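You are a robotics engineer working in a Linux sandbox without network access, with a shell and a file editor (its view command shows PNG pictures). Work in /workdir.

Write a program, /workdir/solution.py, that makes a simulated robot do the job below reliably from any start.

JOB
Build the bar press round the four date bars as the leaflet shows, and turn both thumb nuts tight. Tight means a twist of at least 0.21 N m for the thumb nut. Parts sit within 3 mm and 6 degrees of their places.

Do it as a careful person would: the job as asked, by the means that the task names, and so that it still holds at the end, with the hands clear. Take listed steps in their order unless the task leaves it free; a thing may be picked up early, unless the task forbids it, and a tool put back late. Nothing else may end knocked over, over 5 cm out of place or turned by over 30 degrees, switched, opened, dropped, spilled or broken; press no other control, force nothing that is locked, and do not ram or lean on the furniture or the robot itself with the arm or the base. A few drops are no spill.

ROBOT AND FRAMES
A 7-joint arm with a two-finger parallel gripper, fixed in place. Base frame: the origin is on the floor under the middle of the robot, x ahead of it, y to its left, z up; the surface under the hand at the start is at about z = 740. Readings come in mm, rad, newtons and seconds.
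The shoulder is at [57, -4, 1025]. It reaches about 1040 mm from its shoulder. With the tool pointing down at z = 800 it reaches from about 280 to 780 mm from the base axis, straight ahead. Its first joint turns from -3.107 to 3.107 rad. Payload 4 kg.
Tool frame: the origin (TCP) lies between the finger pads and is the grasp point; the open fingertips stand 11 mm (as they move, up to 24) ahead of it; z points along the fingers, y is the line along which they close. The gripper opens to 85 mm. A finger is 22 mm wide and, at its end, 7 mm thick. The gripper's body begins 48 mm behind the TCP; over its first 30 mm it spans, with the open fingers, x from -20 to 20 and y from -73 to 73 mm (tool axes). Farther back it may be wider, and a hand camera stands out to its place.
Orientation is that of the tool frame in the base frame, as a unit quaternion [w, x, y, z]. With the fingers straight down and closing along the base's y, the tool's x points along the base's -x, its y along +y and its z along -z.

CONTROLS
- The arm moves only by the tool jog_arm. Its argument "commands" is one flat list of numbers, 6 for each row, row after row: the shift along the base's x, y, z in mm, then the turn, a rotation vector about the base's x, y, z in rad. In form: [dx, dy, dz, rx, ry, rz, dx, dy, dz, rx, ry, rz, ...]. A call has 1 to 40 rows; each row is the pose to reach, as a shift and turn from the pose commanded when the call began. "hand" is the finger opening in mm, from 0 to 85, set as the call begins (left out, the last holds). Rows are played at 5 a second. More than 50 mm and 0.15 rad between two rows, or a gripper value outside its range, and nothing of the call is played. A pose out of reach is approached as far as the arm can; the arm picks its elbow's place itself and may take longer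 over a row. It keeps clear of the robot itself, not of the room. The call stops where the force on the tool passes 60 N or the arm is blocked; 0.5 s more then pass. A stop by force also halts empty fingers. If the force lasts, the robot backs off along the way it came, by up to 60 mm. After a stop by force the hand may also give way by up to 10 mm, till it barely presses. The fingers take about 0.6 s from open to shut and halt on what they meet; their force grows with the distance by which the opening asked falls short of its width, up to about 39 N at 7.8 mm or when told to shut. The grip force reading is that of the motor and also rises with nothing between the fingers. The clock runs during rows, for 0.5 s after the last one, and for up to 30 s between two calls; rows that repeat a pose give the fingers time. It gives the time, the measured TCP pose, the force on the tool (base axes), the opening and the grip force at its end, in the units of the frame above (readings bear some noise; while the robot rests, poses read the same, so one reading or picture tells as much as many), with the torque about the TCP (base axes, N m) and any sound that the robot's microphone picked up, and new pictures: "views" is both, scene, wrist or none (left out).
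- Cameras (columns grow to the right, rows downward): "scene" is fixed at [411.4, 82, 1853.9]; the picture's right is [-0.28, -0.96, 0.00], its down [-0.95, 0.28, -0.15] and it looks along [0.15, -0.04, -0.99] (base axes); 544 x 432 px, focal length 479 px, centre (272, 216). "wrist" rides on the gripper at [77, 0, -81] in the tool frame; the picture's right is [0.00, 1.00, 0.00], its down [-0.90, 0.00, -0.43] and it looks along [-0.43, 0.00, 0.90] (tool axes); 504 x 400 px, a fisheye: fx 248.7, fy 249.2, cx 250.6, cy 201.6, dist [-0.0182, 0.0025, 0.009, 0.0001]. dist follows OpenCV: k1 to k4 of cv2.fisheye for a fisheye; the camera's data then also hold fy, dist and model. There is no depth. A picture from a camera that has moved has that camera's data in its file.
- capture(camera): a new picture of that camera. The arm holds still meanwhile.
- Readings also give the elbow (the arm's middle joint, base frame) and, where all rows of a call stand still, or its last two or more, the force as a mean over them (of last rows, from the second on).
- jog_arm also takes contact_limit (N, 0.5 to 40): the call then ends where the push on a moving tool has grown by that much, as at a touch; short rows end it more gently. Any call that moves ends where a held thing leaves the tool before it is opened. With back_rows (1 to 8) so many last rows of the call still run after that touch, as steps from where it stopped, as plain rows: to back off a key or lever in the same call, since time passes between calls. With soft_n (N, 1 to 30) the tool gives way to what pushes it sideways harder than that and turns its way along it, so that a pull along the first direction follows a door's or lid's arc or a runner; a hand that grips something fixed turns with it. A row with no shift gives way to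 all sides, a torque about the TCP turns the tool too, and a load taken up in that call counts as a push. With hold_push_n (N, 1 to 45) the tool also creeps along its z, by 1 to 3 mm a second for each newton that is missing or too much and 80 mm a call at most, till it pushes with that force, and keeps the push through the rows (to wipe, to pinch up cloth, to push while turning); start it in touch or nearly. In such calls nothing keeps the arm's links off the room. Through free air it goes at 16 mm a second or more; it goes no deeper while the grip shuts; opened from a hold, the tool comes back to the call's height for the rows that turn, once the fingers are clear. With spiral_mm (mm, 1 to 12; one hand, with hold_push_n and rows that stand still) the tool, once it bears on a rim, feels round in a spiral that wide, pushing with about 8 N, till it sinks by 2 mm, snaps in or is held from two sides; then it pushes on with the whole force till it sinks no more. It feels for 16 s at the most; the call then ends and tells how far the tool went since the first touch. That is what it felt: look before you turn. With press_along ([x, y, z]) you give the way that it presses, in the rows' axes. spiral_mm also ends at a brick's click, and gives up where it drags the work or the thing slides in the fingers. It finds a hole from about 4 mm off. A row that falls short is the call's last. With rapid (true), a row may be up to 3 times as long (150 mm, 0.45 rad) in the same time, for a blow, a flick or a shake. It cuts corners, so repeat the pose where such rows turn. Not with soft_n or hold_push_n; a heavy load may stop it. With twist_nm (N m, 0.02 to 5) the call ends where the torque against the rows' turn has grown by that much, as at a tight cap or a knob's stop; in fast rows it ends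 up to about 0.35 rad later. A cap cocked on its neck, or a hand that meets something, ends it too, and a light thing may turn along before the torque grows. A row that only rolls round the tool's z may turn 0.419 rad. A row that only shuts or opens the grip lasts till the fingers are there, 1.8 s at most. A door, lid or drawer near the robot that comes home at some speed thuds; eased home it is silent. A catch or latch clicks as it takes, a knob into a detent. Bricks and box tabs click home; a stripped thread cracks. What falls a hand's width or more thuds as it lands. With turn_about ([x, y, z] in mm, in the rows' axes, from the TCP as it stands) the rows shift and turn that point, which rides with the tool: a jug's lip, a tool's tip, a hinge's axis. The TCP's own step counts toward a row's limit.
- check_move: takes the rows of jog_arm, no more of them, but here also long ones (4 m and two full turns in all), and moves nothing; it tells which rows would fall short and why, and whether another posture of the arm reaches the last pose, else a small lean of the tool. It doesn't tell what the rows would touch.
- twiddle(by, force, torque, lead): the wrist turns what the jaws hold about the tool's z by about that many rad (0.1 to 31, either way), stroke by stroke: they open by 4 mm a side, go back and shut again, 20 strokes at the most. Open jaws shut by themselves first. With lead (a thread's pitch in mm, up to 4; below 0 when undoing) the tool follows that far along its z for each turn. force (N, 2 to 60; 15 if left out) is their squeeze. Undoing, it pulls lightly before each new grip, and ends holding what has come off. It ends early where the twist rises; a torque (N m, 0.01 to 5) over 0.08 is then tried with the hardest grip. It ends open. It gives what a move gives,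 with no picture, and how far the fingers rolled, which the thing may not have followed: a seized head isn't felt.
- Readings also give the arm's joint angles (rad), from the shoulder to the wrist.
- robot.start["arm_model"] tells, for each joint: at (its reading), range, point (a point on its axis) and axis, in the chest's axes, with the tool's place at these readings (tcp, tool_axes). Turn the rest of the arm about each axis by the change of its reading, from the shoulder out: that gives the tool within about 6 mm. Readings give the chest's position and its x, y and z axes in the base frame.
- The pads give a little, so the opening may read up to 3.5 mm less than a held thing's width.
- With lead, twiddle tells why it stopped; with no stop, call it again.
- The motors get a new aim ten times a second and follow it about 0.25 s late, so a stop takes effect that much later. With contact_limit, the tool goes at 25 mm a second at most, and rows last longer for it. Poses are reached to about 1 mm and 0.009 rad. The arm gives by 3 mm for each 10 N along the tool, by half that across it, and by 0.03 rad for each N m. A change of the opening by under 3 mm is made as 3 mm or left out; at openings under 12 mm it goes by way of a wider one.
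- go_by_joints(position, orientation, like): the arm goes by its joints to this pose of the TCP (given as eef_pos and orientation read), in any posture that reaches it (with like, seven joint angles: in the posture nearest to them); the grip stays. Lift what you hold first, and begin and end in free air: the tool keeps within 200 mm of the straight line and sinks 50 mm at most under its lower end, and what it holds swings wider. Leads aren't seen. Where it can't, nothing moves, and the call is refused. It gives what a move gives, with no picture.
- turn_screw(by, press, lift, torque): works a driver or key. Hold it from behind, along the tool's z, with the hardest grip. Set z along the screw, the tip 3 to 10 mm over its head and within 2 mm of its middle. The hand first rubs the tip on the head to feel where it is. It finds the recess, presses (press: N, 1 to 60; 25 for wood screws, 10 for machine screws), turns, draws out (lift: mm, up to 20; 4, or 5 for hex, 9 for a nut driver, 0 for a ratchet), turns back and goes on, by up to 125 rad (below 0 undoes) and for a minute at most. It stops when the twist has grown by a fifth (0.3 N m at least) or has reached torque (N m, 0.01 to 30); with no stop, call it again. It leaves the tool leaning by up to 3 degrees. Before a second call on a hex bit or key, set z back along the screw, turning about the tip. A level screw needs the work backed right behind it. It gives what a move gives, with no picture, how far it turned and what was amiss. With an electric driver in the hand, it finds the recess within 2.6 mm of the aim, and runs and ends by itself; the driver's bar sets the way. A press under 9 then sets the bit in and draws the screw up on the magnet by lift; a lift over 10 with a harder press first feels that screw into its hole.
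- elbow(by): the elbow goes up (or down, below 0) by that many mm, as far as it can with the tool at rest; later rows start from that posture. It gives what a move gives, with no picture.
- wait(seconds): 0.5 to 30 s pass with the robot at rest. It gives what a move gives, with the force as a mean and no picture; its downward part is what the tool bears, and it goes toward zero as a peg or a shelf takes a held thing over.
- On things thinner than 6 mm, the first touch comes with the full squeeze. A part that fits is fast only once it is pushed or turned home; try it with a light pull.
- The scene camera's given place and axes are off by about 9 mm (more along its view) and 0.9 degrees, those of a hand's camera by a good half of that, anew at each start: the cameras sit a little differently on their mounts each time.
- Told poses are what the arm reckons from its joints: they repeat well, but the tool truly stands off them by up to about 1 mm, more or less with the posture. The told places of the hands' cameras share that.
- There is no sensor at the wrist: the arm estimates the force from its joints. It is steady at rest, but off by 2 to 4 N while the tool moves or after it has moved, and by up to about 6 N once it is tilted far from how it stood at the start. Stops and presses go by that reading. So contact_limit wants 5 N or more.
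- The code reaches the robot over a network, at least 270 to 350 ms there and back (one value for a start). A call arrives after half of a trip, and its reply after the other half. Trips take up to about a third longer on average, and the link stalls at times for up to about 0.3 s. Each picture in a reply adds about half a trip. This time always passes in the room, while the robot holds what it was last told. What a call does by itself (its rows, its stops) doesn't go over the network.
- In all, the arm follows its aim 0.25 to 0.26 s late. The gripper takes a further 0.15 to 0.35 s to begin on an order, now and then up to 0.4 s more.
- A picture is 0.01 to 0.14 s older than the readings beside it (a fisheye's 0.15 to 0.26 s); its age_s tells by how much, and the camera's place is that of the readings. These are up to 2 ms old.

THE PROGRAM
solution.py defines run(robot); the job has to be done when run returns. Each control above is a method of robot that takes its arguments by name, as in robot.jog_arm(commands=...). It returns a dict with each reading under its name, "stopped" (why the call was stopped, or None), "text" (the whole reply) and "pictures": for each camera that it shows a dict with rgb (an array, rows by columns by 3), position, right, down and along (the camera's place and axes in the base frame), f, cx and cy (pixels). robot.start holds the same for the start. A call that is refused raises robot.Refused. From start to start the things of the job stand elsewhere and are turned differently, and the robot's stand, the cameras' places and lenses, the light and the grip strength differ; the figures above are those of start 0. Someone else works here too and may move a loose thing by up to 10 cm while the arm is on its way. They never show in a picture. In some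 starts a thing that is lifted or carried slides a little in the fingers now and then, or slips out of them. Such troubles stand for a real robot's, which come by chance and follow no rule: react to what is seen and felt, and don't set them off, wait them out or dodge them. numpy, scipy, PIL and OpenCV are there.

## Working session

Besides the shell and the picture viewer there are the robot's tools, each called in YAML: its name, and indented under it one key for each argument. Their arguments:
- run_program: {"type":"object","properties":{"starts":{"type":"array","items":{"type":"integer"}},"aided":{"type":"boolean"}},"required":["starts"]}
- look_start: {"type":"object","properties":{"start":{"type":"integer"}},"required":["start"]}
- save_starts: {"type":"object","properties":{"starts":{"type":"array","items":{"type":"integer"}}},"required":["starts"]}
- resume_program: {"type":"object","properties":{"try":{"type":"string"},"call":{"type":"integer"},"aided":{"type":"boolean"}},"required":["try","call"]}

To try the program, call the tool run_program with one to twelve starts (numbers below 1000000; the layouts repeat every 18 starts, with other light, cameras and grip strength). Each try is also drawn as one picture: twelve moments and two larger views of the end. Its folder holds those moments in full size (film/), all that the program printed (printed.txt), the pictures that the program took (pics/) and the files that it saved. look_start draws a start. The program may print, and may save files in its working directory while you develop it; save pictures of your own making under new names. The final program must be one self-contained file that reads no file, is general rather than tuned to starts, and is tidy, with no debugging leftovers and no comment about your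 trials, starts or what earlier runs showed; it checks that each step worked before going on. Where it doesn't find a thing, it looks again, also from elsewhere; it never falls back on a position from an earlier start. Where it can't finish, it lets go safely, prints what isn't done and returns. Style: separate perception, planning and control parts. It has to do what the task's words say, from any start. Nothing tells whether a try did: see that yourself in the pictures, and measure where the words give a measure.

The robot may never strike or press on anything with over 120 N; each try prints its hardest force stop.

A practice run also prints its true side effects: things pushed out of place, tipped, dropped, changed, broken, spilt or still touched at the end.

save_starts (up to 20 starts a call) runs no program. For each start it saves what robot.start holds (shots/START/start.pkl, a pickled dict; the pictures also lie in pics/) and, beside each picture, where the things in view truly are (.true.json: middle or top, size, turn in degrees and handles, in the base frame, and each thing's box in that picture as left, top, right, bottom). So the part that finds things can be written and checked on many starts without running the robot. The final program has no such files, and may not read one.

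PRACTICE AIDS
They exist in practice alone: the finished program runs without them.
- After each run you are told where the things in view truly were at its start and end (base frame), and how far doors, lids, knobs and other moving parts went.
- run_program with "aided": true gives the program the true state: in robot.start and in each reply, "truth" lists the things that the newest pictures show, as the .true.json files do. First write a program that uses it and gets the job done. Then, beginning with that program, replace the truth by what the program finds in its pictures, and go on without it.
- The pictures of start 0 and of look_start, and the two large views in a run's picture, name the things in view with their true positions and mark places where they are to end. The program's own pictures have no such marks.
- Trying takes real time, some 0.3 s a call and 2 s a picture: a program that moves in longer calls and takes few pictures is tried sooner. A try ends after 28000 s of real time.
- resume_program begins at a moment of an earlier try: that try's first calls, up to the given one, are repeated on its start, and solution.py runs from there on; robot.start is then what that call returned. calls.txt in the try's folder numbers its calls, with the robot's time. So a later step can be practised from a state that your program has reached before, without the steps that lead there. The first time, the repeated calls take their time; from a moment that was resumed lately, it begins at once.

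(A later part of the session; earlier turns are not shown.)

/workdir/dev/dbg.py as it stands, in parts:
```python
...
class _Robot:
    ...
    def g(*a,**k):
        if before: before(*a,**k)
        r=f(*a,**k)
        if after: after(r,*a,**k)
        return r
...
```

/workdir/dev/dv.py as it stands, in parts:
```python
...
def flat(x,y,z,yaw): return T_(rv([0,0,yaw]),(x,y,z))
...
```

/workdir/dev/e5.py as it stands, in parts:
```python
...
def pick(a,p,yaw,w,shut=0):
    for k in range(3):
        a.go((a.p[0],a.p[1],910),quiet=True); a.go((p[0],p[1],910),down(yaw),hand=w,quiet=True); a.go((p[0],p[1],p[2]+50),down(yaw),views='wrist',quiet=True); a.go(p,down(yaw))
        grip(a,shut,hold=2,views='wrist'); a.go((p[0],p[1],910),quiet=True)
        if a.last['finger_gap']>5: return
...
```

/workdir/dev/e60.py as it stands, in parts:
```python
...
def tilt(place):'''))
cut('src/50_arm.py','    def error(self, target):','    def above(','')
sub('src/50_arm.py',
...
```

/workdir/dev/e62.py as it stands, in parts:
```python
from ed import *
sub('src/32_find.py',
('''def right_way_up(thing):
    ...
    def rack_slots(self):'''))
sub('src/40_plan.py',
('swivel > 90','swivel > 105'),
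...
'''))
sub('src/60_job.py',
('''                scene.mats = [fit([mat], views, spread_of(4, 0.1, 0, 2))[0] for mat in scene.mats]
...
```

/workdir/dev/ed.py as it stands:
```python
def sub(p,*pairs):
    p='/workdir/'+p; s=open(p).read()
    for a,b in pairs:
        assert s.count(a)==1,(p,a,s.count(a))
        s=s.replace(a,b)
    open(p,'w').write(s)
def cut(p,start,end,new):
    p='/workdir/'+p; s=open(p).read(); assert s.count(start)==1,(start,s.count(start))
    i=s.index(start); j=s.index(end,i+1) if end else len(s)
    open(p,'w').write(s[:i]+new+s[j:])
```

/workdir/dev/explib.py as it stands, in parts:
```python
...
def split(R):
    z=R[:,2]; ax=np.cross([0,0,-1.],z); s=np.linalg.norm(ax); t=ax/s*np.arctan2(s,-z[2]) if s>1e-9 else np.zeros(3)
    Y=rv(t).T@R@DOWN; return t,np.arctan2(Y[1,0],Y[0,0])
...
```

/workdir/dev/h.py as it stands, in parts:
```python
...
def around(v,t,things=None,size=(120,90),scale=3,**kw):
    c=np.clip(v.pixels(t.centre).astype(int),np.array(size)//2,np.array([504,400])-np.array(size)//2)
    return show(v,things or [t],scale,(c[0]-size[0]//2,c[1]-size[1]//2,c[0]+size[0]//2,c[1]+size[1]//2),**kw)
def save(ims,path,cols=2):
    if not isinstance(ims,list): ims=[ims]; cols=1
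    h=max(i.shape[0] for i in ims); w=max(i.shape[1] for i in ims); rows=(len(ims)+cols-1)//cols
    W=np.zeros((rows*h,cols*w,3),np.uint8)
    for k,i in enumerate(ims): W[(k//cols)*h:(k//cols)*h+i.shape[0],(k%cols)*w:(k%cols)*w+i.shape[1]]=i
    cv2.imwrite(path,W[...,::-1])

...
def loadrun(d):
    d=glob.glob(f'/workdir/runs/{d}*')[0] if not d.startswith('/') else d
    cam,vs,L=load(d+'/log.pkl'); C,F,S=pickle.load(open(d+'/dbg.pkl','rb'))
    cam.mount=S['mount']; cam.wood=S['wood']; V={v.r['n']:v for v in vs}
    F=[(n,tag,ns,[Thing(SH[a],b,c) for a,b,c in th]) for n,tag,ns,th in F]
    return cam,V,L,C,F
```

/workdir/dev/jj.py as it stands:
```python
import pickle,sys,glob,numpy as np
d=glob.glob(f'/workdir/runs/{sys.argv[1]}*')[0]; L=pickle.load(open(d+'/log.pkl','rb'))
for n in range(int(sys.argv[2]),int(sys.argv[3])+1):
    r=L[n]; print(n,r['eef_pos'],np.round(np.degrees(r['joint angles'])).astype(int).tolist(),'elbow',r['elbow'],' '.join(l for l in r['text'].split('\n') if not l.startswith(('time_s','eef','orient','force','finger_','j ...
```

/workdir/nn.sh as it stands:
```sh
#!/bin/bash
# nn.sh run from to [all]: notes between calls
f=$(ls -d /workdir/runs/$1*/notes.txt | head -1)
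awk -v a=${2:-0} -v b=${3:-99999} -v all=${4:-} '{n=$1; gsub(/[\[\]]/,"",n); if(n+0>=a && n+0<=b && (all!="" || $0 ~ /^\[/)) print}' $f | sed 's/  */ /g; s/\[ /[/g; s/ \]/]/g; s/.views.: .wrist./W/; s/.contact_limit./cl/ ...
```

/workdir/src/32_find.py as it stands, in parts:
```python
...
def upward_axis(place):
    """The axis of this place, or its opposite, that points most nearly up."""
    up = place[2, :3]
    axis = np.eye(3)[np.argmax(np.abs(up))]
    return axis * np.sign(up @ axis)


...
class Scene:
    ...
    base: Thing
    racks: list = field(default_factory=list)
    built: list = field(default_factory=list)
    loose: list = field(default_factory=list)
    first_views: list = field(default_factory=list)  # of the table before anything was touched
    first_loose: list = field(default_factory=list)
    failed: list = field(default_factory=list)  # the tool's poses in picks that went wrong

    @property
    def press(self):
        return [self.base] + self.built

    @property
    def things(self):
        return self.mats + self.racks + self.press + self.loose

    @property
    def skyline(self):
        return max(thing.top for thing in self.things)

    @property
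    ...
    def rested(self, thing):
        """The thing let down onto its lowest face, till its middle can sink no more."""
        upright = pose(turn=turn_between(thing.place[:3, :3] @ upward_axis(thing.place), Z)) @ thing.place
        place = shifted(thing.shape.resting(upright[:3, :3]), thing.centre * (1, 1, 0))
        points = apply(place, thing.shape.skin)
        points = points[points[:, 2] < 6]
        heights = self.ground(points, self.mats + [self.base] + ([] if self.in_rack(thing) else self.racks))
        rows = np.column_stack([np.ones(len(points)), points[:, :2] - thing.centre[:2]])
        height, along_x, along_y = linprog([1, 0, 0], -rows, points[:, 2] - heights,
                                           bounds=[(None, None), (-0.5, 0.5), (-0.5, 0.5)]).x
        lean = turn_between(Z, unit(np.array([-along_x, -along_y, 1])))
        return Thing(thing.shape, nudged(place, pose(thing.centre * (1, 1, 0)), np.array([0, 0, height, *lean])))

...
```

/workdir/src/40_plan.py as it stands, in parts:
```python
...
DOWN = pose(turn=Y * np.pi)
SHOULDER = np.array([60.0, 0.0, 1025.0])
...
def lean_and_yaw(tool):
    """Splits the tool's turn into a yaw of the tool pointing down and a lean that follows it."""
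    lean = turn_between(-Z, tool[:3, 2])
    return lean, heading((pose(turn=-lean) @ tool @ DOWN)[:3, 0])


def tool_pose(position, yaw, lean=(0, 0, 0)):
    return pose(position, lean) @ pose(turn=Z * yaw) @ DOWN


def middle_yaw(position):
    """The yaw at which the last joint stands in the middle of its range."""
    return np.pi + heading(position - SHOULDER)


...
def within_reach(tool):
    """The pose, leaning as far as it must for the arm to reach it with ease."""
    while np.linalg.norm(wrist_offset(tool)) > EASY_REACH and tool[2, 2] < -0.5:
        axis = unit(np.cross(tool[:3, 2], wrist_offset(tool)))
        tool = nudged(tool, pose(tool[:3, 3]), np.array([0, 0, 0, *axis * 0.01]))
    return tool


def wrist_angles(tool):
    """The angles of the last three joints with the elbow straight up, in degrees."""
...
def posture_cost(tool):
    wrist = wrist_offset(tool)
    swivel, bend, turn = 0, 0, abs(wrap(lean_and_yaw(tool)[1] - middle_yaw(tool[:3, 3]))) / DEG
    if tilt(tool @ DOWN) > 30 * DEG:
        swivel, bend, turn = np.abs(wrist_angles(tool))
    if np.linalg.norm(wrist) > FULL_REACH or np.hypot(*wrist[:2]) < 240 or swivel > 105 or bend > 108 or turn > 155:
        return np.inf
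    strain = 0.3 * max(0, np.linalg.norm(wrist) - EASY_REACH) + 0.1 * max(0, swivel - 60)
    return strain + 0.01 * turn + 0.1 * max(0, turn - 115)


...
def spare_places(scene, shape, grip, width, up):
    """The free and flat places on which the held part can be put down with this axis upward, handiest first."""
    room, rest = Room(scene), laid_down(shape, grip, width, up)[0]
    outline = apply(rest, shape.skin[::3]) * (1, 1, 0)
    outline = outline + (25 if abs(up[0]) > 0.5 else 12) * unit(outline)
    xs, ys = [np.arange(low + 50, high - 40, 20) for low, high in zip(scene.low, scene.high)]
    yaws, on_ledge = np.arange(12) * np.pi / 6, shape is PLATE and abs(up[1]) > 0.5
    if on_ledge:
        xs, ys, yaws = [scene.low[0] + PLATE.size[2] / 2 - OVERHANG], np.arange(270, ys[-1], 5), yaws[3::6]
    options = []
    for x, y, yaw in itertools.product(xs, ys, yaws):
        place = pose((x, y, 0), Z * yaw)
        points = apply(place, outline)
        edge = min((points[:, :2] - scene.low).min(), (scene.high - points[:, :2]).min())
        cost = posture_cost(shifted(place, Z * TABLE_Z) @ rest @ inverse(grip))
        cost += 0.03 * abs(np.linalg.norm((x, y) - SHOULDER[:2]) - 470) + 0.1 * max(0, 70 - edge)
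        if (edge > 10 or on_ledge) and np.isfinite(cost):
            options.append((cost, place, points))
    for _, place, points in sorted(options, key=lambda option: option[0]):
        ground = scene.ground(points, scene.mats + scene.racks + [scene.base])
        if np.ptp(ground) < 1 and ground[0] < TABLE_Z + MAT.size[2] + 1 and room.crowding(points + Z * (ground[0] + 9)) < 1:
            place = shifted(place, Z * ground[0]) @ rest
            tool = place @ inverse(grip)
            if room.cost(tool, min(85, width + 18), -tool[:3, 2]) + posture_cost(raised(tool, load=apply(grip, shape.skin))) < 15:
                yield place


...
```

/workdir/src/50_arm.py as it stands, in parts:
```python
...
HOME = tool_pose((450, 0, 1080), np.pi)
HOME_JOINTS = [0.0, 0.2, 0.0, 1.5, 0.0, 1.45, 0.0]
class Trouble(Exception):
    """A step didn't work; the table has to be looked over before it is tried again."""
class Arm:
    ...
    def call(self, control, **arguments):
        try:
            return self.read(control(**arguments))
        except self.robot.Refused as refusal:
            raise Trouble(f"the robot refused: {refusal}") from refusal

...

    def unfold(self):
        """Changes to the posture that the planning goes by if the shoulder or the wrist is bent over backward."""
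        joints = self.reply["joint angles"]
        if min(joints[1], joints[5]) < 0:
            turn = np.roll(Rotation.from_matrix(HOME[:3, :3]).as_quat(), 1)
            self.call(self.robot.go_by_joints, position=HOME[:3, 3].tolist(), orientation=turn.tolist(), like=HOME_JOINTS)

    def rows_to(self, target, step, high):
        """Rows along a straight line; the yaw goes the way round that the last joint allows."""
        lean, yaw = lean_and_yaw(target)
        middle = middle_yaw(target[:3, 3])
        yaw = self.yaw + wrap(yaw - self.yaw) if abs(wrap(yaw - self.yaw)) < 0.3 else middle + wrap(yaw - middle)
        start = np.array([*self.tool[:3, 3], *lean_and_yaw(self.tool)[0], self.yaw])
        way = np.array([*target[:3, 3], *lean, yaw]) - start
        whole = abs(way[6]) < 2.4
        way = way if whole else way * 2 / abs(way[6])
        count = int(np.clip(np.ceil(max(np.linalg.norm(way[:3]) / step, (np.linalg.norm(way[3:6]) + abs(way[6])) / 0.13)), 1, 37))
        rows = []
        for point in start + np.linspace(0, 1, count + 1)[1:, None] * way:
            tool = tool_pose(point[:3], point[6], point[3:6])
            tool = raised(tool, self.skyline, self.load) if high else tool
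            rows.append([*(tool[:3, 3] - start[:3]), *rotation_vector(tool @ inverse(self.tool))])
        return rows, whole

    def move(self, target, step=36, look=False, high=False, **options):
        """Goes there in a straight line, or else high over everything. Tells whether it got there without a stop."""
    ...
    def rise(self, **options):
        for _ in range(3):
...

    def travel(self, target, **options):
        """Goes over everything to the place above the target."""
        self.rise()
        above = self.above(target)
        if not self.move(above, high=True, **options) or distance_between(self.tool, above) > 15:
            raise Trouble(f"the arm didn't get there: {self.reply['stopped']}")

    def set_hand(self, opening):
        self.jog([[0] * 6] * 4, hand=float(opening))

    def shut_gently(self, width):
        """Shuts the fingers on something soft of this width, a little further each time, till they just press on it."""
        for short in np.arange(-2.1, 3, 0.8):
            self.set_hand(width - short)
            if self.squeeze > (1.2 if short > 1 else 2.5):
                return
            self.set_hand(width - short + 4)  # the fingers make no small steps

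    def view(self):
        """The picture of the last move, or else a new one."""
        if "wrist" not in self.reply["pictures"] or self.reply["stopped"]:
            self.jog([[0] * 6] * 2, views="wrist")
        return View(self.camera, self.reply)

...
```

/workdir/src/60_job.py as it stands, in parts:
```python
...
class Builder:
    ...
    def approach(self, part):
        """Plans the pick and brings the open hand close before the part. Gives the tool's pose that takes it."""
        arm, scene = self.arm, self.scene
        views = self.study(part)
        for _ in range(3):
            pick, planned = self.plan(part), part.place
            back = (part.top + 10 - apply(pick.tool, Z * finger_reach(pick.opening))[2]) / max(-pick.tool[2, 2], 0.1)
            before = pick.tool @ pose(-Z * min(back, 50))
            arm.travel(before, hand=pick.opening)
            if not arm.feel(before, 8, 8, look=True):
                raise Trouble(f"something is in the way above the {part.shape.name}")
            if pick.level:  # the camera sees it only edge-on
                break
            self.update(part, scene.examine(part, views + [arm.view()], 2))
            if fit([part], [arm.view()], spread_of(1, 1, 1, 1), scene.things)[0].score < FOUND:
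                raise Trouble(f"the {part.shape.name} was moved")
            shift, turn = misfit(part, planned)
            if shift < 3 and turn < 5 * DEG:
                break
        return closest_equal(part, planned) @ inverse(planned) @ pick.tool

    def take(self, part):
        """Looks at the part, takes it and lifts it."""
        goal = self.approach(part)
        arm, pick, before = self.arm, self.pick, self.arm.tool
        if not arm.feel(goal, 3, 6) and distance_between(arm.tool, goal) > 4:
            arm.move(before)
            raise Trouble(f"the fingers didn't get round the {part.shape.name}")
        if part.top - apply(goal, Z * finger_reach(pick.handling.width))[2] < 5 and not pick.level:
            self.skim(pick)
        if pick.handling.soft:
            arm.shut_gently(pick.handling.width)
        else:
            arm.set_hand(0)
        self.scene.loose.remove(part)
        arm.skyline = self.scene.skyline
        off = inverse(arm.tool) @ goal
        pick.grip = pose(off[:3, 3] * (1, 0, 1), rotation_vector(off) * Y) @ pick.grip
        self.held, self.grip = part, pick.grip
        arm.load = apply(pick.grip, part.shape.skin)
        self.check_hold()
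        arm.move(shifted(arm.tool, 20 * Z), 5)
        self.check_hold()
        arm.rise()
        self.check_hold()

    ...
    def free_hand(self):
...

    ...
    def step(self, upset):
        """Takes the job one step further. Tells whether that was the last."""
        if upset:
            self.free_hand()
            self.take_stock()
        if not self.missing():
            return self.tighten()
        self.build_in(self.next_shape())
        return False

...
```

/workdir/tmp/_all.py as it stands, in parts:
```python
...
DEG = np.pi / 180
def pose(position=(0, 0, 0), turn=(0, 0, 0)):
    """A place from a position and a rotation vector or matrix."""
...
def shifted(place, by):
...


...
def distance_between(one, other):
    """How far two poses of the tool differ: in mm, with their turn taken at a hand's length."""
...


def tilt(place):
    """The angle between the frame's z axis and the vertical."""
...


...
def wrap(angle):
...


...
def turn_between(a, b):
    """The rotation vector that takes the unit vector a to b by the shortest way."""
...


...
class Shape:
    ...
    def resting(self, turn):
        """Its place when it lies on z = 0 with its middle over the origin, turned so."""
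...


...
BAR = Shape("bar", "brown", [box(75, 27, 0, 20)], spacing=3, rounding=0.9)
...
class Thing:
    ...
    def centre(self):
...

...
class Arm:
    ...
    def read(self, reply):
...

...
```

```bash
cd /workdir; n=$(grep -n "tool lean 90" runs/023_start86/notes.txt | tail -1 | cut -d: -f1); sed -n "$((n-1)),$((n+24))p" runs/023_start86/notes.txt | sed 's/  */ /g; s/\[ /[/g; s/ \]/]/g; s/.views.: .wrist./W/; s/.contact_limit./cl/' | cut -c1-170
```

```text
[322] settle plate 404.8 401.5 742.2 y88.5 t90.0 s0.75 | true d[-0.18 0.52 0.2] y7 t90
[322] plan cost 14.9 open 22 at [0. 0. 22.06] lean 0.0 tool lean 90.0 4 None 0.0s
 323 jog 1151s [-140.09 18.95 44.43] {'hand': 22.0} -> [324.4, 405.1, 923.5] l[-2.61 -89.79] y-91.7 F[-0.5, 0.3, 1.1] g22.1/0.1 q7 -1.395 
 324 jog 1160s [0.21 -1.45 -181.3] {W, cl: 8} -> [324.7, 402.5, 741.6] l[-2.16 -90.09] y-91.3 F[-0.7, 1.0, 2.0] g22.1/0.1 q7 -1.574 
 325 jog 1164s [49.89 -0.18 0.6] {cl: 6} -> [374.3, 402.8, 742.1] l[-2.16 -90.09] y-91.3 F[-3.2, 2.1, 1.5] g22.1/0.0 q7 -1.59 
 326 jog 1166s [0. 0. 0.] {'hand': 0.0} -> [374.1, 402.1, 742.0] l[-2.16 -89.97] y-91.4 F[-3.5, 1.1, 1.0] g4.0/35.0 q7 -1.593 
 327 jog 1168s [0. 0. 20.] -> [374.6, 402.3, 762.1] l[-1.98 -90.09] y-91.3 F[-0.6, 1.5, 0.3] g4.0/35.5 q7 -1.585 
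 328 jog 1171s [0. 0. 161.86] -> [375.1, 402.3, 924.3] l[-2.61 -90.02] y-91.7 F[0.7, 1.9, 0.8] g4.0/34.7 q7 -1.41 
[328] PUT ASIDE
 329 jog 1180s [154.93 -395.3 -21.05] {W} -> [529.3, 7.8, 902.8] l[0.11 -0.34] y-179.9 F[1.0, 0.4, -0.6] g4.0/34.8 q7 -0.18 
[329] held plate 529.8 8.2 872.0 y-179.9 t0.2 s0.70 d [0.24 -0.3 0.08] [-0.11 -0.24 0.05] | true d[0.81 0.19 0.] y90 t179
 330 jog 1186s [0.36 -1.16 -106.01] {W, cl: 8} -> [529.5, 5.7, 797.2] l[0.11 -0.34] y-179.9 F[0.9, -0.3, 1.4] g4.0/35.3 q7 -0.223 
[330] held plate 530.0 5.9 766.3 y-179.8 t0.3 s0.75 d [0.27 -0.1 0.14] [-0.32 -0.32 -0.09] | true d[1.05 -0.12 0.34] y90 t179
 331 jog 1188s [0.09 1.02 -7.34] {cl: 8} -> [530.1, 6.6, 789.3] l[0.11 -0.34] y-179.9 F[-0.9, -0.3, 1.2] g4.0/35.0 q7 -0.229 
 332 jog 1190s [0. 0. -8.] {cl: 5} -> [530.5, 6.8, 787.4] l[0.11 -0.34] y-179.9 F[0.0, 0.0, 2.0] g4.0/34.8 q7 -0.229 TOUCH 
 333 jog 1192s [0. 0. 0.] {'hand': 13.0} -> [530.4, 6.7, 787.5] l[0.46 -0.46] y-179.9 F[-0.3, -0.2, 0.7] g12.8/0.1 q7 -0.222 
 334 jog 1194s [0. 0. 91.82] -> [529.9, 6.9, 879.5] l[0.46 -0.57] y-179.9 F[0.1, -1.1, -0.2] g12.8/0.0 q7 -0.173 
[334] ===== plate
 335 jog 1196s [-14.04 60.1 -0.49] {W, 'hand': 60} -> [516.2, 66.9, 878.9] l[-0.23 -0.] y-179.9 F[0.1, -0.8, 0.1] g60.5/0.1 q7 -0.314 
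 336 jog 1198s [0.08 -119.9 0.11] {W, 'hand': 60} -> [515.8, -53.1, 878.9] l[0. -0.] y-179.9 F[0.0, 0.7, 1.1] g60.5/0.1 q7 -0.04 
[336] settle plate 530.7 7.2 756.8 y-179.9 t0.0 s0.65 | true d[0.74 0.16 0.8] y90 t180
[336] plan cost 12.3 open 22 at [-22. 0. 12.5] lean 8.0 tool lean 8.0 4 None 1.6s
 337 jog 1201s [44.43 60.34 1.43] {'hand': 22.0} -> [560.1, 8.3, 880.2] l[-0.01 7.91] y-179.9 F[-0.1, -1.2, 0.2] g22.5/0.1 q7 -0.159 
 338 jog 1206s [0.13 -1.06 -73.58] {W, cl: 8} -> [560.4, 6.9, 806.0] l[-0.01 8.02] y-179.9 F[-0.8, -0.3, 1.9] g22.5/0.0 q7 -0.171 
[338] settle plate 530.9 7.1 756.6 y-179.9 t0.1 s0.65 | true d[0.92 0.11 0.61] y90 t180
 339 jog 1209s [-4.12 0.29 -28.95] {cl: 6} -> [556.4, 6.7, 777.4] l[-0.01 8.02] y-179.9 F[-0.4, -0.9, 1.5] g22.5/0.1 q7 -0.18 
```

```bash
cd /workdir; n=$(grep -m1 -n "===== bar" runs/023_start82/notes.txt | cut -d: -f1); grep -n "===== bar\|TROUBLE\|SEATED bar" runs/023_start82/notes.txt | head -12 | cut -c1-110;  n=$(grep -m1 -n "bar isn't held" runs/023_start82/notes.txt | cut -d: -f1); sed -n "$((n-24)),$((n))p" runs/023_start82/notes.txt | sed 's/  */ /g; s/\[ /[/g; s/ \]/]/g; s/.views.: .wrist./W/; s/.contact_limit./cl/' | cut -c1-150; for r in 82 89; do echo; grep "{'hand': 2[4-9]\.\|{'hand': 7[2-7]\." runs/023_start$r/notes.txt | sed 's/.*hand.: \([0-9.]*\).* g\([0-9./]*\) .*/\1:\2/' | tr '\n' ' ' | cut -c1-900; done
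```

```text
109:[73] TROUBLE dropped on purpose
280:[175] ===== bar
318:[200] SEATED bar 622.3 126.5 760.7 y92.8 t0.2 s0.00 off [0. 0. 0.] | true d[-1.69 -0.51 -0.29] y3 t0
319:[200] ===== bar
342:[219] TROUBLE the bar isn't held as it should be (opening 28.9 mm)
357:[230] ===== bar
381:[250] TROUBLE the bar isn't held as it should be (opening 28.3 mm)
397:[262] ===== bar
435:[287] SEATED bar 657.1 128.0 760.5 y92.8 t0.2 s0.00 off [0. 0. 0.] | true d[ 0.09 -0.04 -0.47] y3 t0
436:[287] ===== bar
444:[291] TROUBLE the bar was moved
459:[302] ===== bar
[200] SEATED bar 622.3 126.5 760.7 y92.8 t0.2 s0.00 off [0. 0. 0.] | true d[-1.69 -0.51 -0.29] y3 t0
[200] ===== bar
 201 jog 583s [-95.97 446.74 0.36] {W, 'hand': 60} -> [529.6, 514.3, 879.5] l[0.92 -0.8] y179.8 F[0.9, 0.1, 0.4] g60.0/0.1 q7 -0.799 
 202 jog 585s [-0.26 -120.06 -0.49] {W, 'hand': 60} -> [529.7, 394.3, 879.2] l[-0. -0.11] y179.9 F[0.5, -0.4, 1.7] g60.0/0.0 q7 -0.632 
[202] settle bar 545.2 454.8 757.7 y-0.2 t0.0 s0.82 | true d[0.19 -0.15 -0.31] y-90 t0
[202] plan cost 5.1 open 45 at [0. 0. 10.] lean 0.0 tool lean 0.0 27 None 1.2s
 203 jog 588s [15.5 60.54 -0.58] {'hand': 45.0} -> [544.6, 454.3, 877.8] l[-0.11 -0.11] y179.9 F[-0.8, -0.6, 1.6] g45.2/0.0 q7 -0.702 
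 204 jog 593s [0.6 0.54 -78.32] {W, cl: 8} -> [545.7, 455.1, 799.8] l[0.23 0.34] y179.9 F[0.6, -0.2, 2.3] g45.2/0.1 q7 -0.689 
[204] settle bar 545.0 454.9 757.7 y-0.0 t0.0 s0.78 | true d[-0. -0.11 -0.28] y-90 t0
 205 jog 596s [-0.71 -0.21 -18.31] {cl: 6} -> [545.3, 454.8, 781.6] l[-0.11 0.] y179.9 F[1.6, 0.4, 0.8] g45.2/0.1 q7 -0.693 
 206 jog 598s [0. 0. 0.] {'hand': 29.1} -> [545.3, 454.9, 781.8] l[-0.11 0.] y179.9 F[1.6, 0.4, 0.8] g29.3/0.0 q7 -0.693 
 207 jog 600s [0. 0. 0.] {'hand': 33.1} -> [545.3, 454.9, 781.9] l[-0.11 0.] y179.9 F[1.6, 0.4, 0.8] g33.2/0.0 q7 -0.693 
 208 jog 602s [0. 0. 0.] {'hand': 28.3} -> [545.4, 454.9, 781.9] l[-0.11 0.] y179.9 F[1.6, 0.5, 0.8] g27.9/0.0 q7 -0.693 
 209 jog 604s [0. 0. 0.] {'hand': 32.3} -> [545.4, 454.9, 781.9] l[-0.11 0.] y179.9 F[1.6, 0.5, 0.9] g31.9/0.1 q7 -0.693 
 210 jog 606s [0. 0. 0.] {'hand': 27.5} -> [545.3, 454.8, 781.8] l[-0.11 0.] y179.9 F[1.4, 0.0, 0.8] g27.2/0.1 q7 -0.693 
 211 jog 608s [0. 0. 0.] {'hand': 31.5} -> [545.3, 454.8, 781.8] l[-0.11 0.] y179.9 F[1.4, 0.2, 0.9] g31.2/0.0 q7 -0.693 
 212 jog 610s [0. 0. 0.] {'hand': 26.7} -> [545.3, 454.8, 781.8] l[-0.11 0.] y179.9 F[1.3, 0.2, 0.8] g27.2/0.2 q7 -0.693 
 213 jog 611s [0. 0. 0.] {'hand': 30.7} -> [545.3, 454.8, 781.8] l[-0.11 0.] y179.9 F[1.3, 0.2, 0.8] g31.2/0.1 q7 -0.693 
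 214 jog 613s [0. 0. 0.] {'hand': 25.9} -> [545.3, 454.8, 781.8] l[-0.11 0.] y179.9 F[1.4, 0.0, 0.9] g26.4/0.6 q7 -0.693 
 215 jog 615s [0. 0. 0.] {'hand': 29.9} -> [545.3, 454.8, 781.8] l[-0.11 0.] y179.9 F[1.4, 0.2, 0.8] g30.4/0.0 q7 -0.693 
 216 jog 617s [0. 0. 0.] {'hand': 25.1} -> [545.1, 454.8, 782.0] l[-0.11 0.] y179.9 F[1.3, 0.2, 0.8] g24.9/0.0 q7 -0.693 stopped in row 4: the held th
 217 jog 619s [0. 0. 0.] {'hand': 29.1} -> [545.1, 454.8, 782.1] l[-0.11 0.] y179.9 F[1.3, 0.3, 0.9] g28.9/0.0 q7 -0.693 
 218 jog 621s [0. 0. 0.] {'hand': 24.3} -> [545.2, 454.7, 782.1] l[-0.11 0.] y179.9 F[1.3, 0.2, 0.8] g24.9/0.1 q7 -0.693 
 219 jog 622s [0. 0. 0.] {'hand': 28.3} -> [545.2, 454.7, 782.1] l[-0.11 0.] y179.9 F[1.3, 0.2, 0.9] g28.9/0.1 q7 -0.693 
[219] TROUBLE the bar isn't held as it should be (opening 28.9 mm)

29.1:29.3/0.0 28.3:28.3/0.1 27.5:27.2/0.1 26.7:26.8/0.8 25.9:26.4/1.9 29.1:29.3/0.0 28.3:27.9/0.0 27.5:27.2/0.1 26.7:27.2/0.2 25.9:26.4/0.6 29.9:30.4/0.0 25.1:24.9/0.0 29.1:28.9/0.0 24.3:24.9/0.1 28.3:28.9/0.1 29.1:29.3/0.0 28.3:28.3/0.0 27.5:27.2/0.1 26.7:26.4/0.1 25.9:26.4/0.0 29.9:30.4/0.1 25.1:25.3/0.1 29.1:29.3/0.1 24.3:24.3/0.2 28.3:28.3/0.0 29.1:29.3/0.1 28.3:28.3/0.0 27.5:27.2/0.0 26.7:26.8/1.1 25.9:26.4/2.4 29.1:29.3/0.0 28.3:27.9/0.0 27.5:27.9/0.2 26.7:27.2/0.0 25.9:26.0/0.0 29.9:30.0/0.0 25.1:25.3/0.0 29.1:29.3/0.0 24.3:23.9/0.0 28.3:27.9/0.1 77.1:77.1/0.0 76.3:76.4/0.0 75.5:75.2/0.0 74.7:75.2/0.0 73.9:74.9/0.9 77.9:78.5/0.1 73.1:72.4/2.8 29.1:29.3/0.0 28.3:28.3/0.0 27.5:27.2/0.1 26.7:26.4/0.0 25.9:26.4/0.1 29.9:30.4/0.1 25.1:25.3/0.2 29.1:29.3/0.0 24.3:24.3/0.1 28.3:28.3/0.0 29.1:28.9/0.0 28.3:28.9/0.0 27.5:27.9/0.1 26.7:26.8/0.2 25.9:26.4/2.2 29.1:29.3/0.1 28.3:28.3/0.1 27.5

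29.1:29.2/0.1 28.3:28.3/0.1 27.5:27.3/0.0 26.7:26.9/0.2 25.9:26.5/1.3 29.1:29.2/0.2 28.3:28.3/0.0 27.5:27.3/0.0 26.7:26.9/0.8 25.9:26.5/1.5 29.1:29.2/0.1 28.3:28.3/0.2 27.5:27.3/0.1 26.7:26.9/0.9 25.9:26.5/1.6 29.1:29.2/0.1 28.3:28.3/0.1 27.5:27.5/0.3 26.7:27.3/1.3 25.9:26.9/1.3 
```

```bash
cd /workdir/dev; cat > t55.py <<'E'
import glob,re,os,collections
rows=collections.defaultdict(list)
for f in sorted(glob.glob('/workdir/runs/0*/notes.txt')):
    run=f.split('/')[-2]; k=None; prev=None
    if run>'023': continue
    for l in open(f):
        if '=====' in l: k=l.split()[-1]
        m=re.search(r"\[0\. 0\. 0\.\] \{'hand': (2[3-6]\.\d)\}.* g([\d.]+)/([\d.]+) q7 \S+ (.*)",l)
        if m and k=='bar': rows[(run[:3],m[1])].append(f"{m[2]}/{m[3]}{'X' if 'left' in m[4] or 'held th' in m[4] else ''}"+(f'({run[9:]})' if 'held' in m[4] else ''))
for k,v in rows.items(): print(k,' '.join(v))
E
python3 t55.py | cut -c1-900; cd ..; sed -n '216,218p' runs/023_start82/calls.txt | cut -c1-200; python3 dev/jj.py 023_start82 216 216 600
```

```text
('014', '24.3') 25.6/5.3 25.6/5.9 25.6/5.1 24.0/0.0X(4) 26.1/3.9 25.5/5.4 26.1/4.4 27.3/9.7
('015', '24.3') 26.1/3.8 26.1/3.9 26.1/4.0 26.1/4.5 25.8/3.4 25.5/4.8 25.8/3.3 26.2/5.0
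('016', '24.3') 25.9/4.2 25.9/3.6 26.2/3.8 27.3/7.7 25.9/3.7 25.6/6.4 25.9/4.4 25.6/4.7 25.6/5.7 26.0/4.0 25.6/6.2 26.5/5.8 27.5/14.1 26.0/4.3 26.0/3.9 26.0/3.9 26.0/3.4 25.9/3.8 25.9/3.3 25.9/3.9 25.9/3.9 23.9/0.0X(48) 24.3/0.1 25.6/4.8 24.3/0.0 24.3/0.0 25.6/5.7 24.3/0.1 24.3/0.1 27.2/9.4 23.9/0.1 23.9/0.5 23.9/0.1 24.3/0.0 24.3/0.0 23.9/0.2 24.3/0.2 24.3/0.0 25.6/5.0 25.9/5.0 25.9/4.0 25.9/4.3
('016', '26.0') 25.9/0.1
('021', '25.9') 26.8/1.3 26.5/2.2 26.5/1.4 26.8/0.1 26.5/1.6 26.7/0.7 26.5/0.8 26.7/1.0 26.9/1.0 26.5/2.7 26.5/1.3 26.9/0.6 26.8/1.3 26.4/1.9 26.8/1.1 26.4/2.3 26.8/1.0 26.4/1.8 26.8/0.5 26.4/2.3 26.8/1.2 26.5/2.2 26.5/0.6 26.8/0.4 26.5/2.1 26.8/1.3 26.5/1.3 26.8/1.3 26.5/1.7 26.9/0.6 26.5/1.1 28.1/6.2 26.7/1.0 26.4/1.4 26.7/0.8 26.4/1.9 26.8/0.6 26.4/1.9 26.8/0.6 26.4/1.2 26.8/0.3 26.4/1.5 26.8/0.6 27.2/3.0
('022', '25.9') 26.5/1.4 26.7/0.5 26.5/1.1 26.7/1.5 26.9/0.6 26.5/1.8 26.5/0.7 26.5/1.6 26.9/0.8 26.9/1.1 26.9/1.5 26.5/1.9 26.5/2.3 26.9/1.0 26.8/0.5 26.4/1.4 26.8/0.8 26.4/2.2 26.8/1.3 26.8/1.0 26.8/1.2 26.8/1.0 26.4/1.9 26.8/0.9 26.4/1.9 28.1/4.3 26.8/1.1 26.5/2.0 26.5/1.1 26.8/0.6 26.5/1.3 26.8/0.9 26.5/1.5 26.5/2.1 26.9/0.6 26.5/2.0 26.1/0.0X(66) 26.1/0.1 26.1/0.1 26.5/0.1 26.5/0.1 26.5/0.4 26.5/0.1 26.5/0.0 26.5/0.1 26.5/1.3 26.1/0.1 26.5/0.0 26.5/0.0 26.5/0.1 26.5/0.0 26.5/0.2 26.7/0.6 26.4/1.0 26.7/1.0 26.4/1.4 26.4/1.7 29.1/0.1X(67) 26.4/0.0 26.4/0.0 26.4/0.1 26.4/0.1 26.4/0.0 26.4/0.1 26.4/0.1 26.7/0.2 25.7/0.0 26.4/0.0 26.0/0.0 26.0/0.1 26.4/0.0 26.4/0.0 25.7/0.1 26.4/0.0 26.4/0.0 26.4/0.1 26.4/0.0 26.4/0.1 26.4/0.0 26.4/0.0 26.4/0.0 26.4/0.1 26.4/1.4 26.8/1.1 26.4/1.1 26.0/0.0X(71) 28.3/1.4X(71) 26.8/0.8 26.8/1.8 26.8/0.8 26.8/0.4 26.8/0.6 30.0/0.0X(71) 26.8/1.1 26.8/0.8 26.4
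216 616.6 s jog_arm
217 618.6 s jog_arm
218 620.7 s jog_arm
216 [545.1, 454.8, 782.0] [46, 63, 7, 50, -7, 67, -40] elbow [325.9, 266.0, 1214.1] mean force: [1.28, 0.19, 0.96] stopped in row 4: the held thing left the tool; the commanded pose is now the measured one
```

```bash
cd /workdir/dev; cat > t56.py <<'E'
from h import *
cam,V,L,C,F=loadrun('023_start82'); last=None
for n,r in enumerate(L):
    for q in r.get('truth',[]):
        if 'bar' in q['name'] and abs(q['centre'][1]-455)<15 and abs(q['centre'][0]-545)<15:
            s=str({k:v for k,v in q.items() if k not in('box','name','camera')})
            if s!=last and n>190 and n<300: print(n,s[:200])
            last=s
ns=[n for n in V if n in(204,)]+[n for n,tag,vs,th in F if tag=='settle' and th[0].shape is BAR and len(vs)==3 and abs(th[0].centre[1]-455)<10 and n>219][:3]
print(ns)
b=[th[0] for n,tag,vs,th in F if n==204 and tag=='settle'][0]
save([around(V[n],b,size=(130,200),scale=3,r=6) for n in ns],'/workdir/tmp/a.png',4)
E
python3 t56.py
```

```text
[204, 235, 291, 306]
```

View /workdir/tmp/a.png

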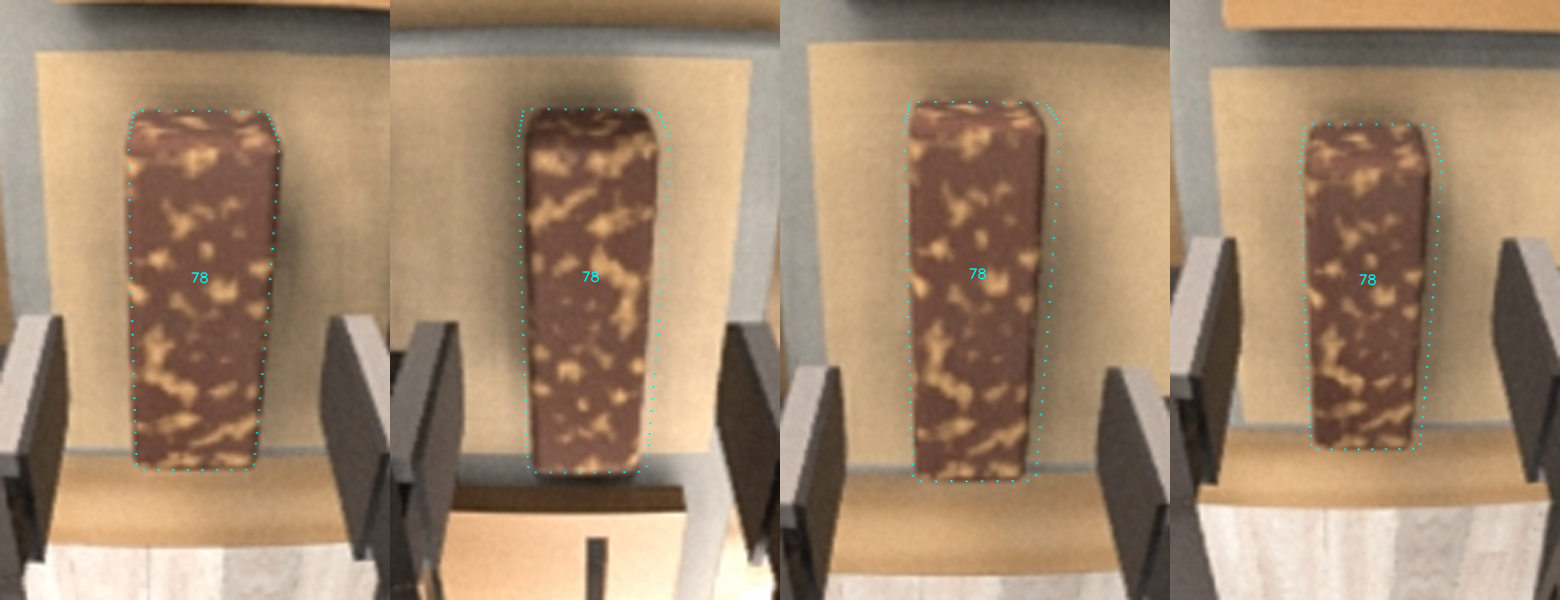

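```bash
cd /workdir; grep -il "broken\|dent" runs/*/*.txt | head; python3 - <<'E'
import re,glob
for run in ('014_start4','016_start48','022_start66','022_start67','022_start71','022_start58','022_start60'):
    ls=open(f'/workdir/runs/{run}/notes.txt').read().split('\n'); k=None
    for i,l in enumerate(ls):
        if '=====' in l: k=l.split()[-1]
        if k=='bar' and "[0. 0. 0.] {'hand'" in l and 'held th' in l:
            print(run)
            for x in ls[i-5:i+1]:
                if 'settle' in x or 'plan' in x or x is l or x is ls[i-1]: print('  ',re.sub(r' +',' ',x)[:165])
E
```

```text
014_start4
   [319] plan cost 4.9 open 45 at [-9. -0. 12.] lean 0.0 tool lean 0.0 None 0.5s
   [321] settle bar 455.9 420.3 757.9 y59.5 t0.0 s0.70 | true d[-0.09 0.34 -0.05] y-31 t0
    322 jog 984s [ 0.04 0.57 -15.19] {'contact_limit': 6} -> [451.3, 413.2, 784.1] l[0.04 0.16] y-120.8 F[0.6, 0.5, 0.3] g45.1/0.1 q7 -0.347 
    323 jog 987s [0. 0. 0.] {'hand': 24.3} -> [451.4, 413.1, 784.2] l[-0.06 0.1 ] y-120.3 F[0.5, 0.7, -0.1] g24.0/0.0 q7 -0.339 stopped in row 4: the held thing left th
016_start48
   [144] plan cost 4.8 open 45 at [ 0. 0. 10.] lean 0.0 tool lean 0.0 27 None 1.4s
   [146] settle bar 439.9 391.2 758.2 y160.9 t0.0 s0.75 | true d[-0.07 0.16 0.19] y-109 t0
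    147 jog 435s [ -0.18 -0.45 -18.64] {'contact_limit': 6} -> [439.3, 390.9, 782.3] l[-0.15 -0.21] y161.1 F[0.5, 1.0, 0.0] g44.8/0.1 q7 -1.314 
    148 jog 437s [0. 0. 0.] {'hand': 24.3} -> [439.5, 391.1, 781.3] l[-0.15 -0.21] y161.1 F[0.5, 1.3, 0.0] g23.9/0.0 q7 -1.316 stopped in row 4: the held thing left the
022_start66
   [223] settle bar 631.4 565.1 752.0 y6.4 t11.9 s0.62 | true d[ 0.41 0.09 -1.96] y97 t18
    224 jog 652s [ 5.52 5.51 -11.41] {'contact_limit': 6} -> [618.4, 566.2, 780.5] l[ -6.14 -25.22] y-172.1 F[0.5, 1.2, 2.8] g45.2/0.2 q7 -0.822 
    225 jog 654s [0. 0. 0.] {'hand': 25.9} -> [618.5, 566.5, 780.9] l[ -5.9 -25.12] y-171.5 F[-1.0, 2.2, 2.2] g26.1/0.0 q7 -0.813 stopped in row 4: the held thing left 
022_start67
   [262] plan cost 7.1 open 45 at [ 0. 0. 10.] lean 0.0 tool lean 7.0 27 None 2.0s
   [264] settle bar 595.8 167.7 754.4 y-112.3 t6.9 s0.64 | true d[-0.2 -0.32 -0.61] y-22 t173
    265 jog 823s [ 0.82 2.54 -22.22] {'contact_limit': 6} -> [594.4, 164.8, 778.0] l[ 6.62 -2.45] y-112.0 F[-0.6, 0.7, 0.0] g45.3/0.2 q7 0.316 
    266 jog 826s [0. 0. 0.] {'hand': 25.9} -> [594.4, 164.6, 778.5] l[ 6.6 -2.61] y-112.1 F[0.4, 1.2, -0.3] g29.1/0.1 q7 0.316 stopped in row 4: the held thing left the
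022_start71
   [279] settle bar 546.1 508.6 755.0 y165.9 t18.6 s0.63 | true d[ 0.07 -0.38 -0.04] y75 t13
    280 jog 796s [ 0.99 -1.1 -22.35] {'contact_limit': 6} -> [544.8, 511.8, 779.5] l[-4.32 -2.24] y166.0 F[-1.3, 0.4, 0.5] g48.5/0.1 q7 -1.058 
    281 jog 799s [0. 0. 0.] {'hand': 25.9} -> [544.7, 512.1, 778.8] l[-4.33 -2.35] y166.0 F[-1.6, 0.6, 0.6] g26.0/0.0 q7 -1.058 stopped in row 4: the held thing left th
022_start71
   [303] plan cost 15.9 open 48 at [ 0. 0. 10.] lean 0.0 tool lean 3.0 27 None 3.3s
   [305] settle bar 545.7 508.8 754.9 y165.8 t11.8 s0.60 | true d[-0.26 -0.18 -0.14] y75 t13
    306 jog 894s [ -0.19 -1.11 -21.93] {'contact_limit': 6} -> [544.4, 511.3, 778.4] l[-2.07 -2.75] y166.0 F[-3.6, -0.1, 0.2] g48.5/0.0 q7 -1.103 
    307 jog 896s [0. 0. 0.] {'hand': 25.9} -> [544.5, 511.2, 778.3] l[-2.04 -2.52] y166.0 F[-3.4, 0.0, -0.6] g28.3/1.4 q7 -1.103 stopped in row 4: the held thing left t
022_start71
   [451] plan cost 16.0 open 48 at [ 0. 0. 10.] lean 0.0 tool lean 4.0 27 None 3.6s
   [453] settle bar 546.5 507.0 754.8 y164.7 t12.5 s0.59 | true d[-0.5 -0.04 -0.18] y74 t14
    454 jog 1506s [ 1.01 -0.97 -21.89] {'contact_limit': 6} -> [546.1, 509.6, 778.0] l[-2.31 -2.58] y164.7 F[-1.3, 0.1, 1.9] g48.5/0.0 q7 -1.269 
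    455 jog 1508s [0. 0. 0.] {'hand': 25.9} -> [545.9, 508.9, 778.4] l[-2.75 -2.41] y164.7 F[-1.8, 0.2, 0.7] g30.0/0.0 q7 -1.276 stopped in row 4: the held thing left t
022_start71
   [559] plan cost 16.0 open 48 at [ 0. 0. 10.] lean 0.0 tool lean 4.0 27 None 4.2s
   [561] settle bar 546.7 504.8 755.2 y163.3 t12.7 s0.60 | true d[-0.33 -0.22 -0.79] y72 t15
    562 jog 2121s [ 0.4 -0.35 -22.32] {'contact_limit': 6} -> [545.7, 507.5, 778.8] l[-3.19 -2.77] y163.2 F[-2.4, 0.3, 2.8] g48.5/0.1 q7 -1.309 
    563 jog 2123s [0. 0. 0.] {'hand': 25.9} -> [545.7, 507.3, 778.6] l[-3.19 -2.77] y163.2 F[-2.1, 0.5, 2.9] g26.8/2.2 q7 -1.309 stopped in row 4: the held thing left t
022_start71
   [579] plan cost 16.0 open 48 at [ 0. 0. 10.] lean 0.0 tool lean 4.0 27 None 4.0s
   [581] settle bar 546.5 505.4 755.2 y162.7 t12.0 s0.58 | true d[-0.48 -0.62 0.19] y72 t14
    582 jog 2210s [ 1.42 -0.91 -21.62] {'contact_limit': 6} -> [545.6, 507.3, 779.6] l[-2.75 -2.83] y162.7 F[-2.0, 1.0, 0.1] g48.5/0.0 q7 -1.323 
    583 jog 2212s [0. 0. 0.] {'hand': 25.9} -> [545.6, 507.7, 778.7] l[-2.65 -2.96] y162.8 F[-1.8, 1.1, 0.3] g26.8/1.5 q7 -1.323 stopped in row 4: the held thing left t
```

```bash
cd /workdir/dev; python3 - <<'E'
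from ed import *
cut('src/50_arm.py','    def shut_gently(self, width):','    def view(self):','''    def shut_gently(self, width):
        """Shuts the fingers on something soft of this width, a little further each time, till they just press on it."""
        for short in (-1.9, -1.3, -0.7, -0.1, 0.5, 1.1, 1.1, 1.1, *np.arange(1.4, 4.5, 0.5)):
            self.set_hand(width - short)
            if self.squeeze > (0.7 if short > 1 else 1.3):
                return
            self.set_hand(width - short + 4)  # the fingers make no small steps

''')
sub('src/40_plan.py',
('''    swivel, bend, turn = 0, 0, abs(wrap(lean_and_yaw(tool)[1] - middle_yaw(tool[:3, 3]))) / DEG
    if tilt(tool @ DOWN) > 30 * DEG:
        swivel, bend, turn = np.abs(wrist_angles(tool))
''','''    swivel, bend, turn = 0, 0, wrap(lean_and_yaw(tool)[1] - middle_yaw(tool[:3, 3])) / DEG
    turns = [turn]
    if tilt(tool @ DOWN) > 30 * DEG:  # the last joint has to get there from where it stands with the tool upright
        swivel, bend, leaning = wrist_angles(tool)
        turns.append(turn + wrap((leaning - turn) * DEG) / DEG)
    swivel, turn = abs(swivel), np.abs(turns).max()
'''),
('''        cost += 0.03 * abs(np.linalg.norm((x, y) - SHOULDER[:2]) - 470) + 0.1 * max(0, 70 - edge)
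''','''        cost += 0.03 * abs((y if on_ledge else np.linalg.norm((x, y) - SHOULDER[:2])) - 450) + 0.1 * max(0, 70 - edge)
'''),
('''def middle_yaw(position):''','''def is_level(tool):
    return tilt(tool @ DOWN) > 65 * DEG


def upright(tool):
    return tool_pose(tool[:3, 3], lean_and_yaw(tool)[1])


def middle_yaw(position):'''),
('''
    @property
    def level(self):
        return tilt(self.tool @ DOWN) > 75 * DEG
''',''))
sub('src/60_job.py',('if pick.level:','if is_level(pick.tool):'),('not pick.level','not is_level(goal)'),
('''        if upset:
            self.free_hand()''','''        if upset:
            self.arm.unfold()
            self.free_hand()'''))
sub('src/32_find.py',('''        upright = pose(turn=turn_between(thing.place[:3, :3] @ upward_axis(thing.place), Z)) @ thing.place
        place = shifted(thing.shape.resting(upright[:3, :3]), thing.centre * (1, 1, 0))''','''        flat = pose(turn=turn_between(thing.place[:3, :3] @ upward_axis(thing.place), Z)) @ thing.place
        place = shifted(thing.shape.resting(flat[:3, :3]), thing.centre * (1, 1, 0))'''))
cut('src/50_arm.py','    def unfold(self):','    def rows_to(','''    def unfold(self):
        """Changes to the posture that the planning goes by if a joint is bent over backward or near its end."""
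        joints = self.reply["joint angles"]
        if min(joints[1], joints[5]) < 0 or joints[3] > 2.48 or max(np.abs(joints[::2])) > 2.98:
            self.move(shifted(self.tool, Z * max(0, self.above(self.tool)[2, 3] + 60 - self.tool[2, 3])), 25)
            turn = np.roll(Rotation.from_matrix(HOME[:3, :3]).as_quat(), 1)
            self.call(self.robot.go_by_joints, position=HOME[:3, 3].tolist(), orientation=turn.tolist(), like=HOME_JOINTS)

''')
cut('src/50_arm.py','    def travel(self, target, **options):','    def set_hand(','''    def travel(self, target, **options):
        """Goes over everything to the place above the target. A level hand is set upright for the way."""
        self.rise()
        above = self.above(target)
        far = distance_between(self.tool, above) > 100
        stations = [within_reach(self.above(upright(tool))) for tool in (self.tool, above) if far and is_level(tool)]
        for station in stations + [above]:
            if not self.move(station, high=True, **(options if station is above else {})):
                raise Trouble(f"the arm was stopped on its way: {self.reply['stopped']}")
        if distance_between(self.tool, above) > 15:
            raise Trouble("the arm didn't get there")

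''')
sub('src/50_arm.py',('        stations = [','        stops = ['),('for station in stations + [above]','for stop in stops + [above]'),('self.move(station, high=True, **(options if station is above','self.move(stop, high=True, **(options if stop is above'))
E
cd ..; for r in 72 75 80 86; do echo == $r; grep -B2 "plan none" runs/023_start$r/notes.txt | grep settle | sed 's/  */ /g' | awk '{k=int($4/15)" "int($5/15)} !s[k]++' | cut -c1-130; done; echo == 84;  ./nn.sh 023_start84 15 110 | grep -v "loose\|press\|height\|fallen" | cut -c1-140 | head -24
```

```text
== 72
== 75
== 80
== 86
== 84
[16] calib base 523.9 113.1 791.0 y161.4 t0.0 s0.68 [75.94 -7.13 -76.62] [-0.14 -0.36 -0.1] | true d[-0.14 0.15 0.] y161 t0
[16] ===== wall
[18] settle wall 688.9 419.9 764.1 y90.0 t0.1 s0.65 | true d[0.91 -0.12 2.11] y90 t0
[18] plan cost 9.1 open 37 at [0. 0. 4.] lean 0.0 tool lean 10.0 16 None 0.3s
[20] settle wall 688.2 420.1 762.3 y90.0 t0.1 s0.57 | true d[0.2 0.09 0.27] y90 t0
[24] TROUBLE the wall isn't held as it should be (opening 0.0 mm)
[34] ===== wall
[36] settle wall 641.7 419.8 762.2 y-90.1 t0.1 s0.66 | true d[0.66 -0.24 0.21] y-90 t0
[36] plan cost 3.7 open 34 at [0. 0. 4.] lean 0.0 tool lean 0.0 16 None 0.2s
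[38] settle wall 641.7 419.8 762.2 y-90.1 t0.1 s0.48 | ?
[38] TROUBLE the wall was moved
[49] ===== wall
[51] settle wall 692.8 419.5 762.7 y90.2 t0.1 s0.65 | true d[0.8 -0.51 0.7] y90 t0
[51] plan cost 33.4 open 24 at [17.5 -0. 6.] lean 16.0 tool lean 16.0 16 None 9.9s
[53] settle wall 692.6 419.4 762.6 y90.1 t0.1 s0.64 | true d[0.58 -0.57 0.61] y90 t0
[55] TROUBLE the fingers didn't get round the wall
[66] ===== wall
[68] settle wall 692.9 419.6 763.1 y90.2 t0.1 s0.66 | true d[0.91 -0.38 1.06] y90 t0
[68] plan cost 31.7 open 24 at [0. 0. 6.] lean 16.0 tool lean 16.0 16 None 9.9s
[70] settle wall 692.3 419.6 762.1 y90.0 t0.1 s0.58 | true d[0.32 -0.36 0.11] y90 t0
[72] TROUBLE the fingers didn't get round the wall
[83] ===== wall
[85] settle wall 664.9 381.0 762.7 y-87.4 t0.0 s0.76 | true d[0.92 0.02 0.73] y-87 t0
[85] plan cost 31.9 open 24 at [-17.5 0. 4.] lean 8.0 tool lean 8.0 16 None 15.3s
```

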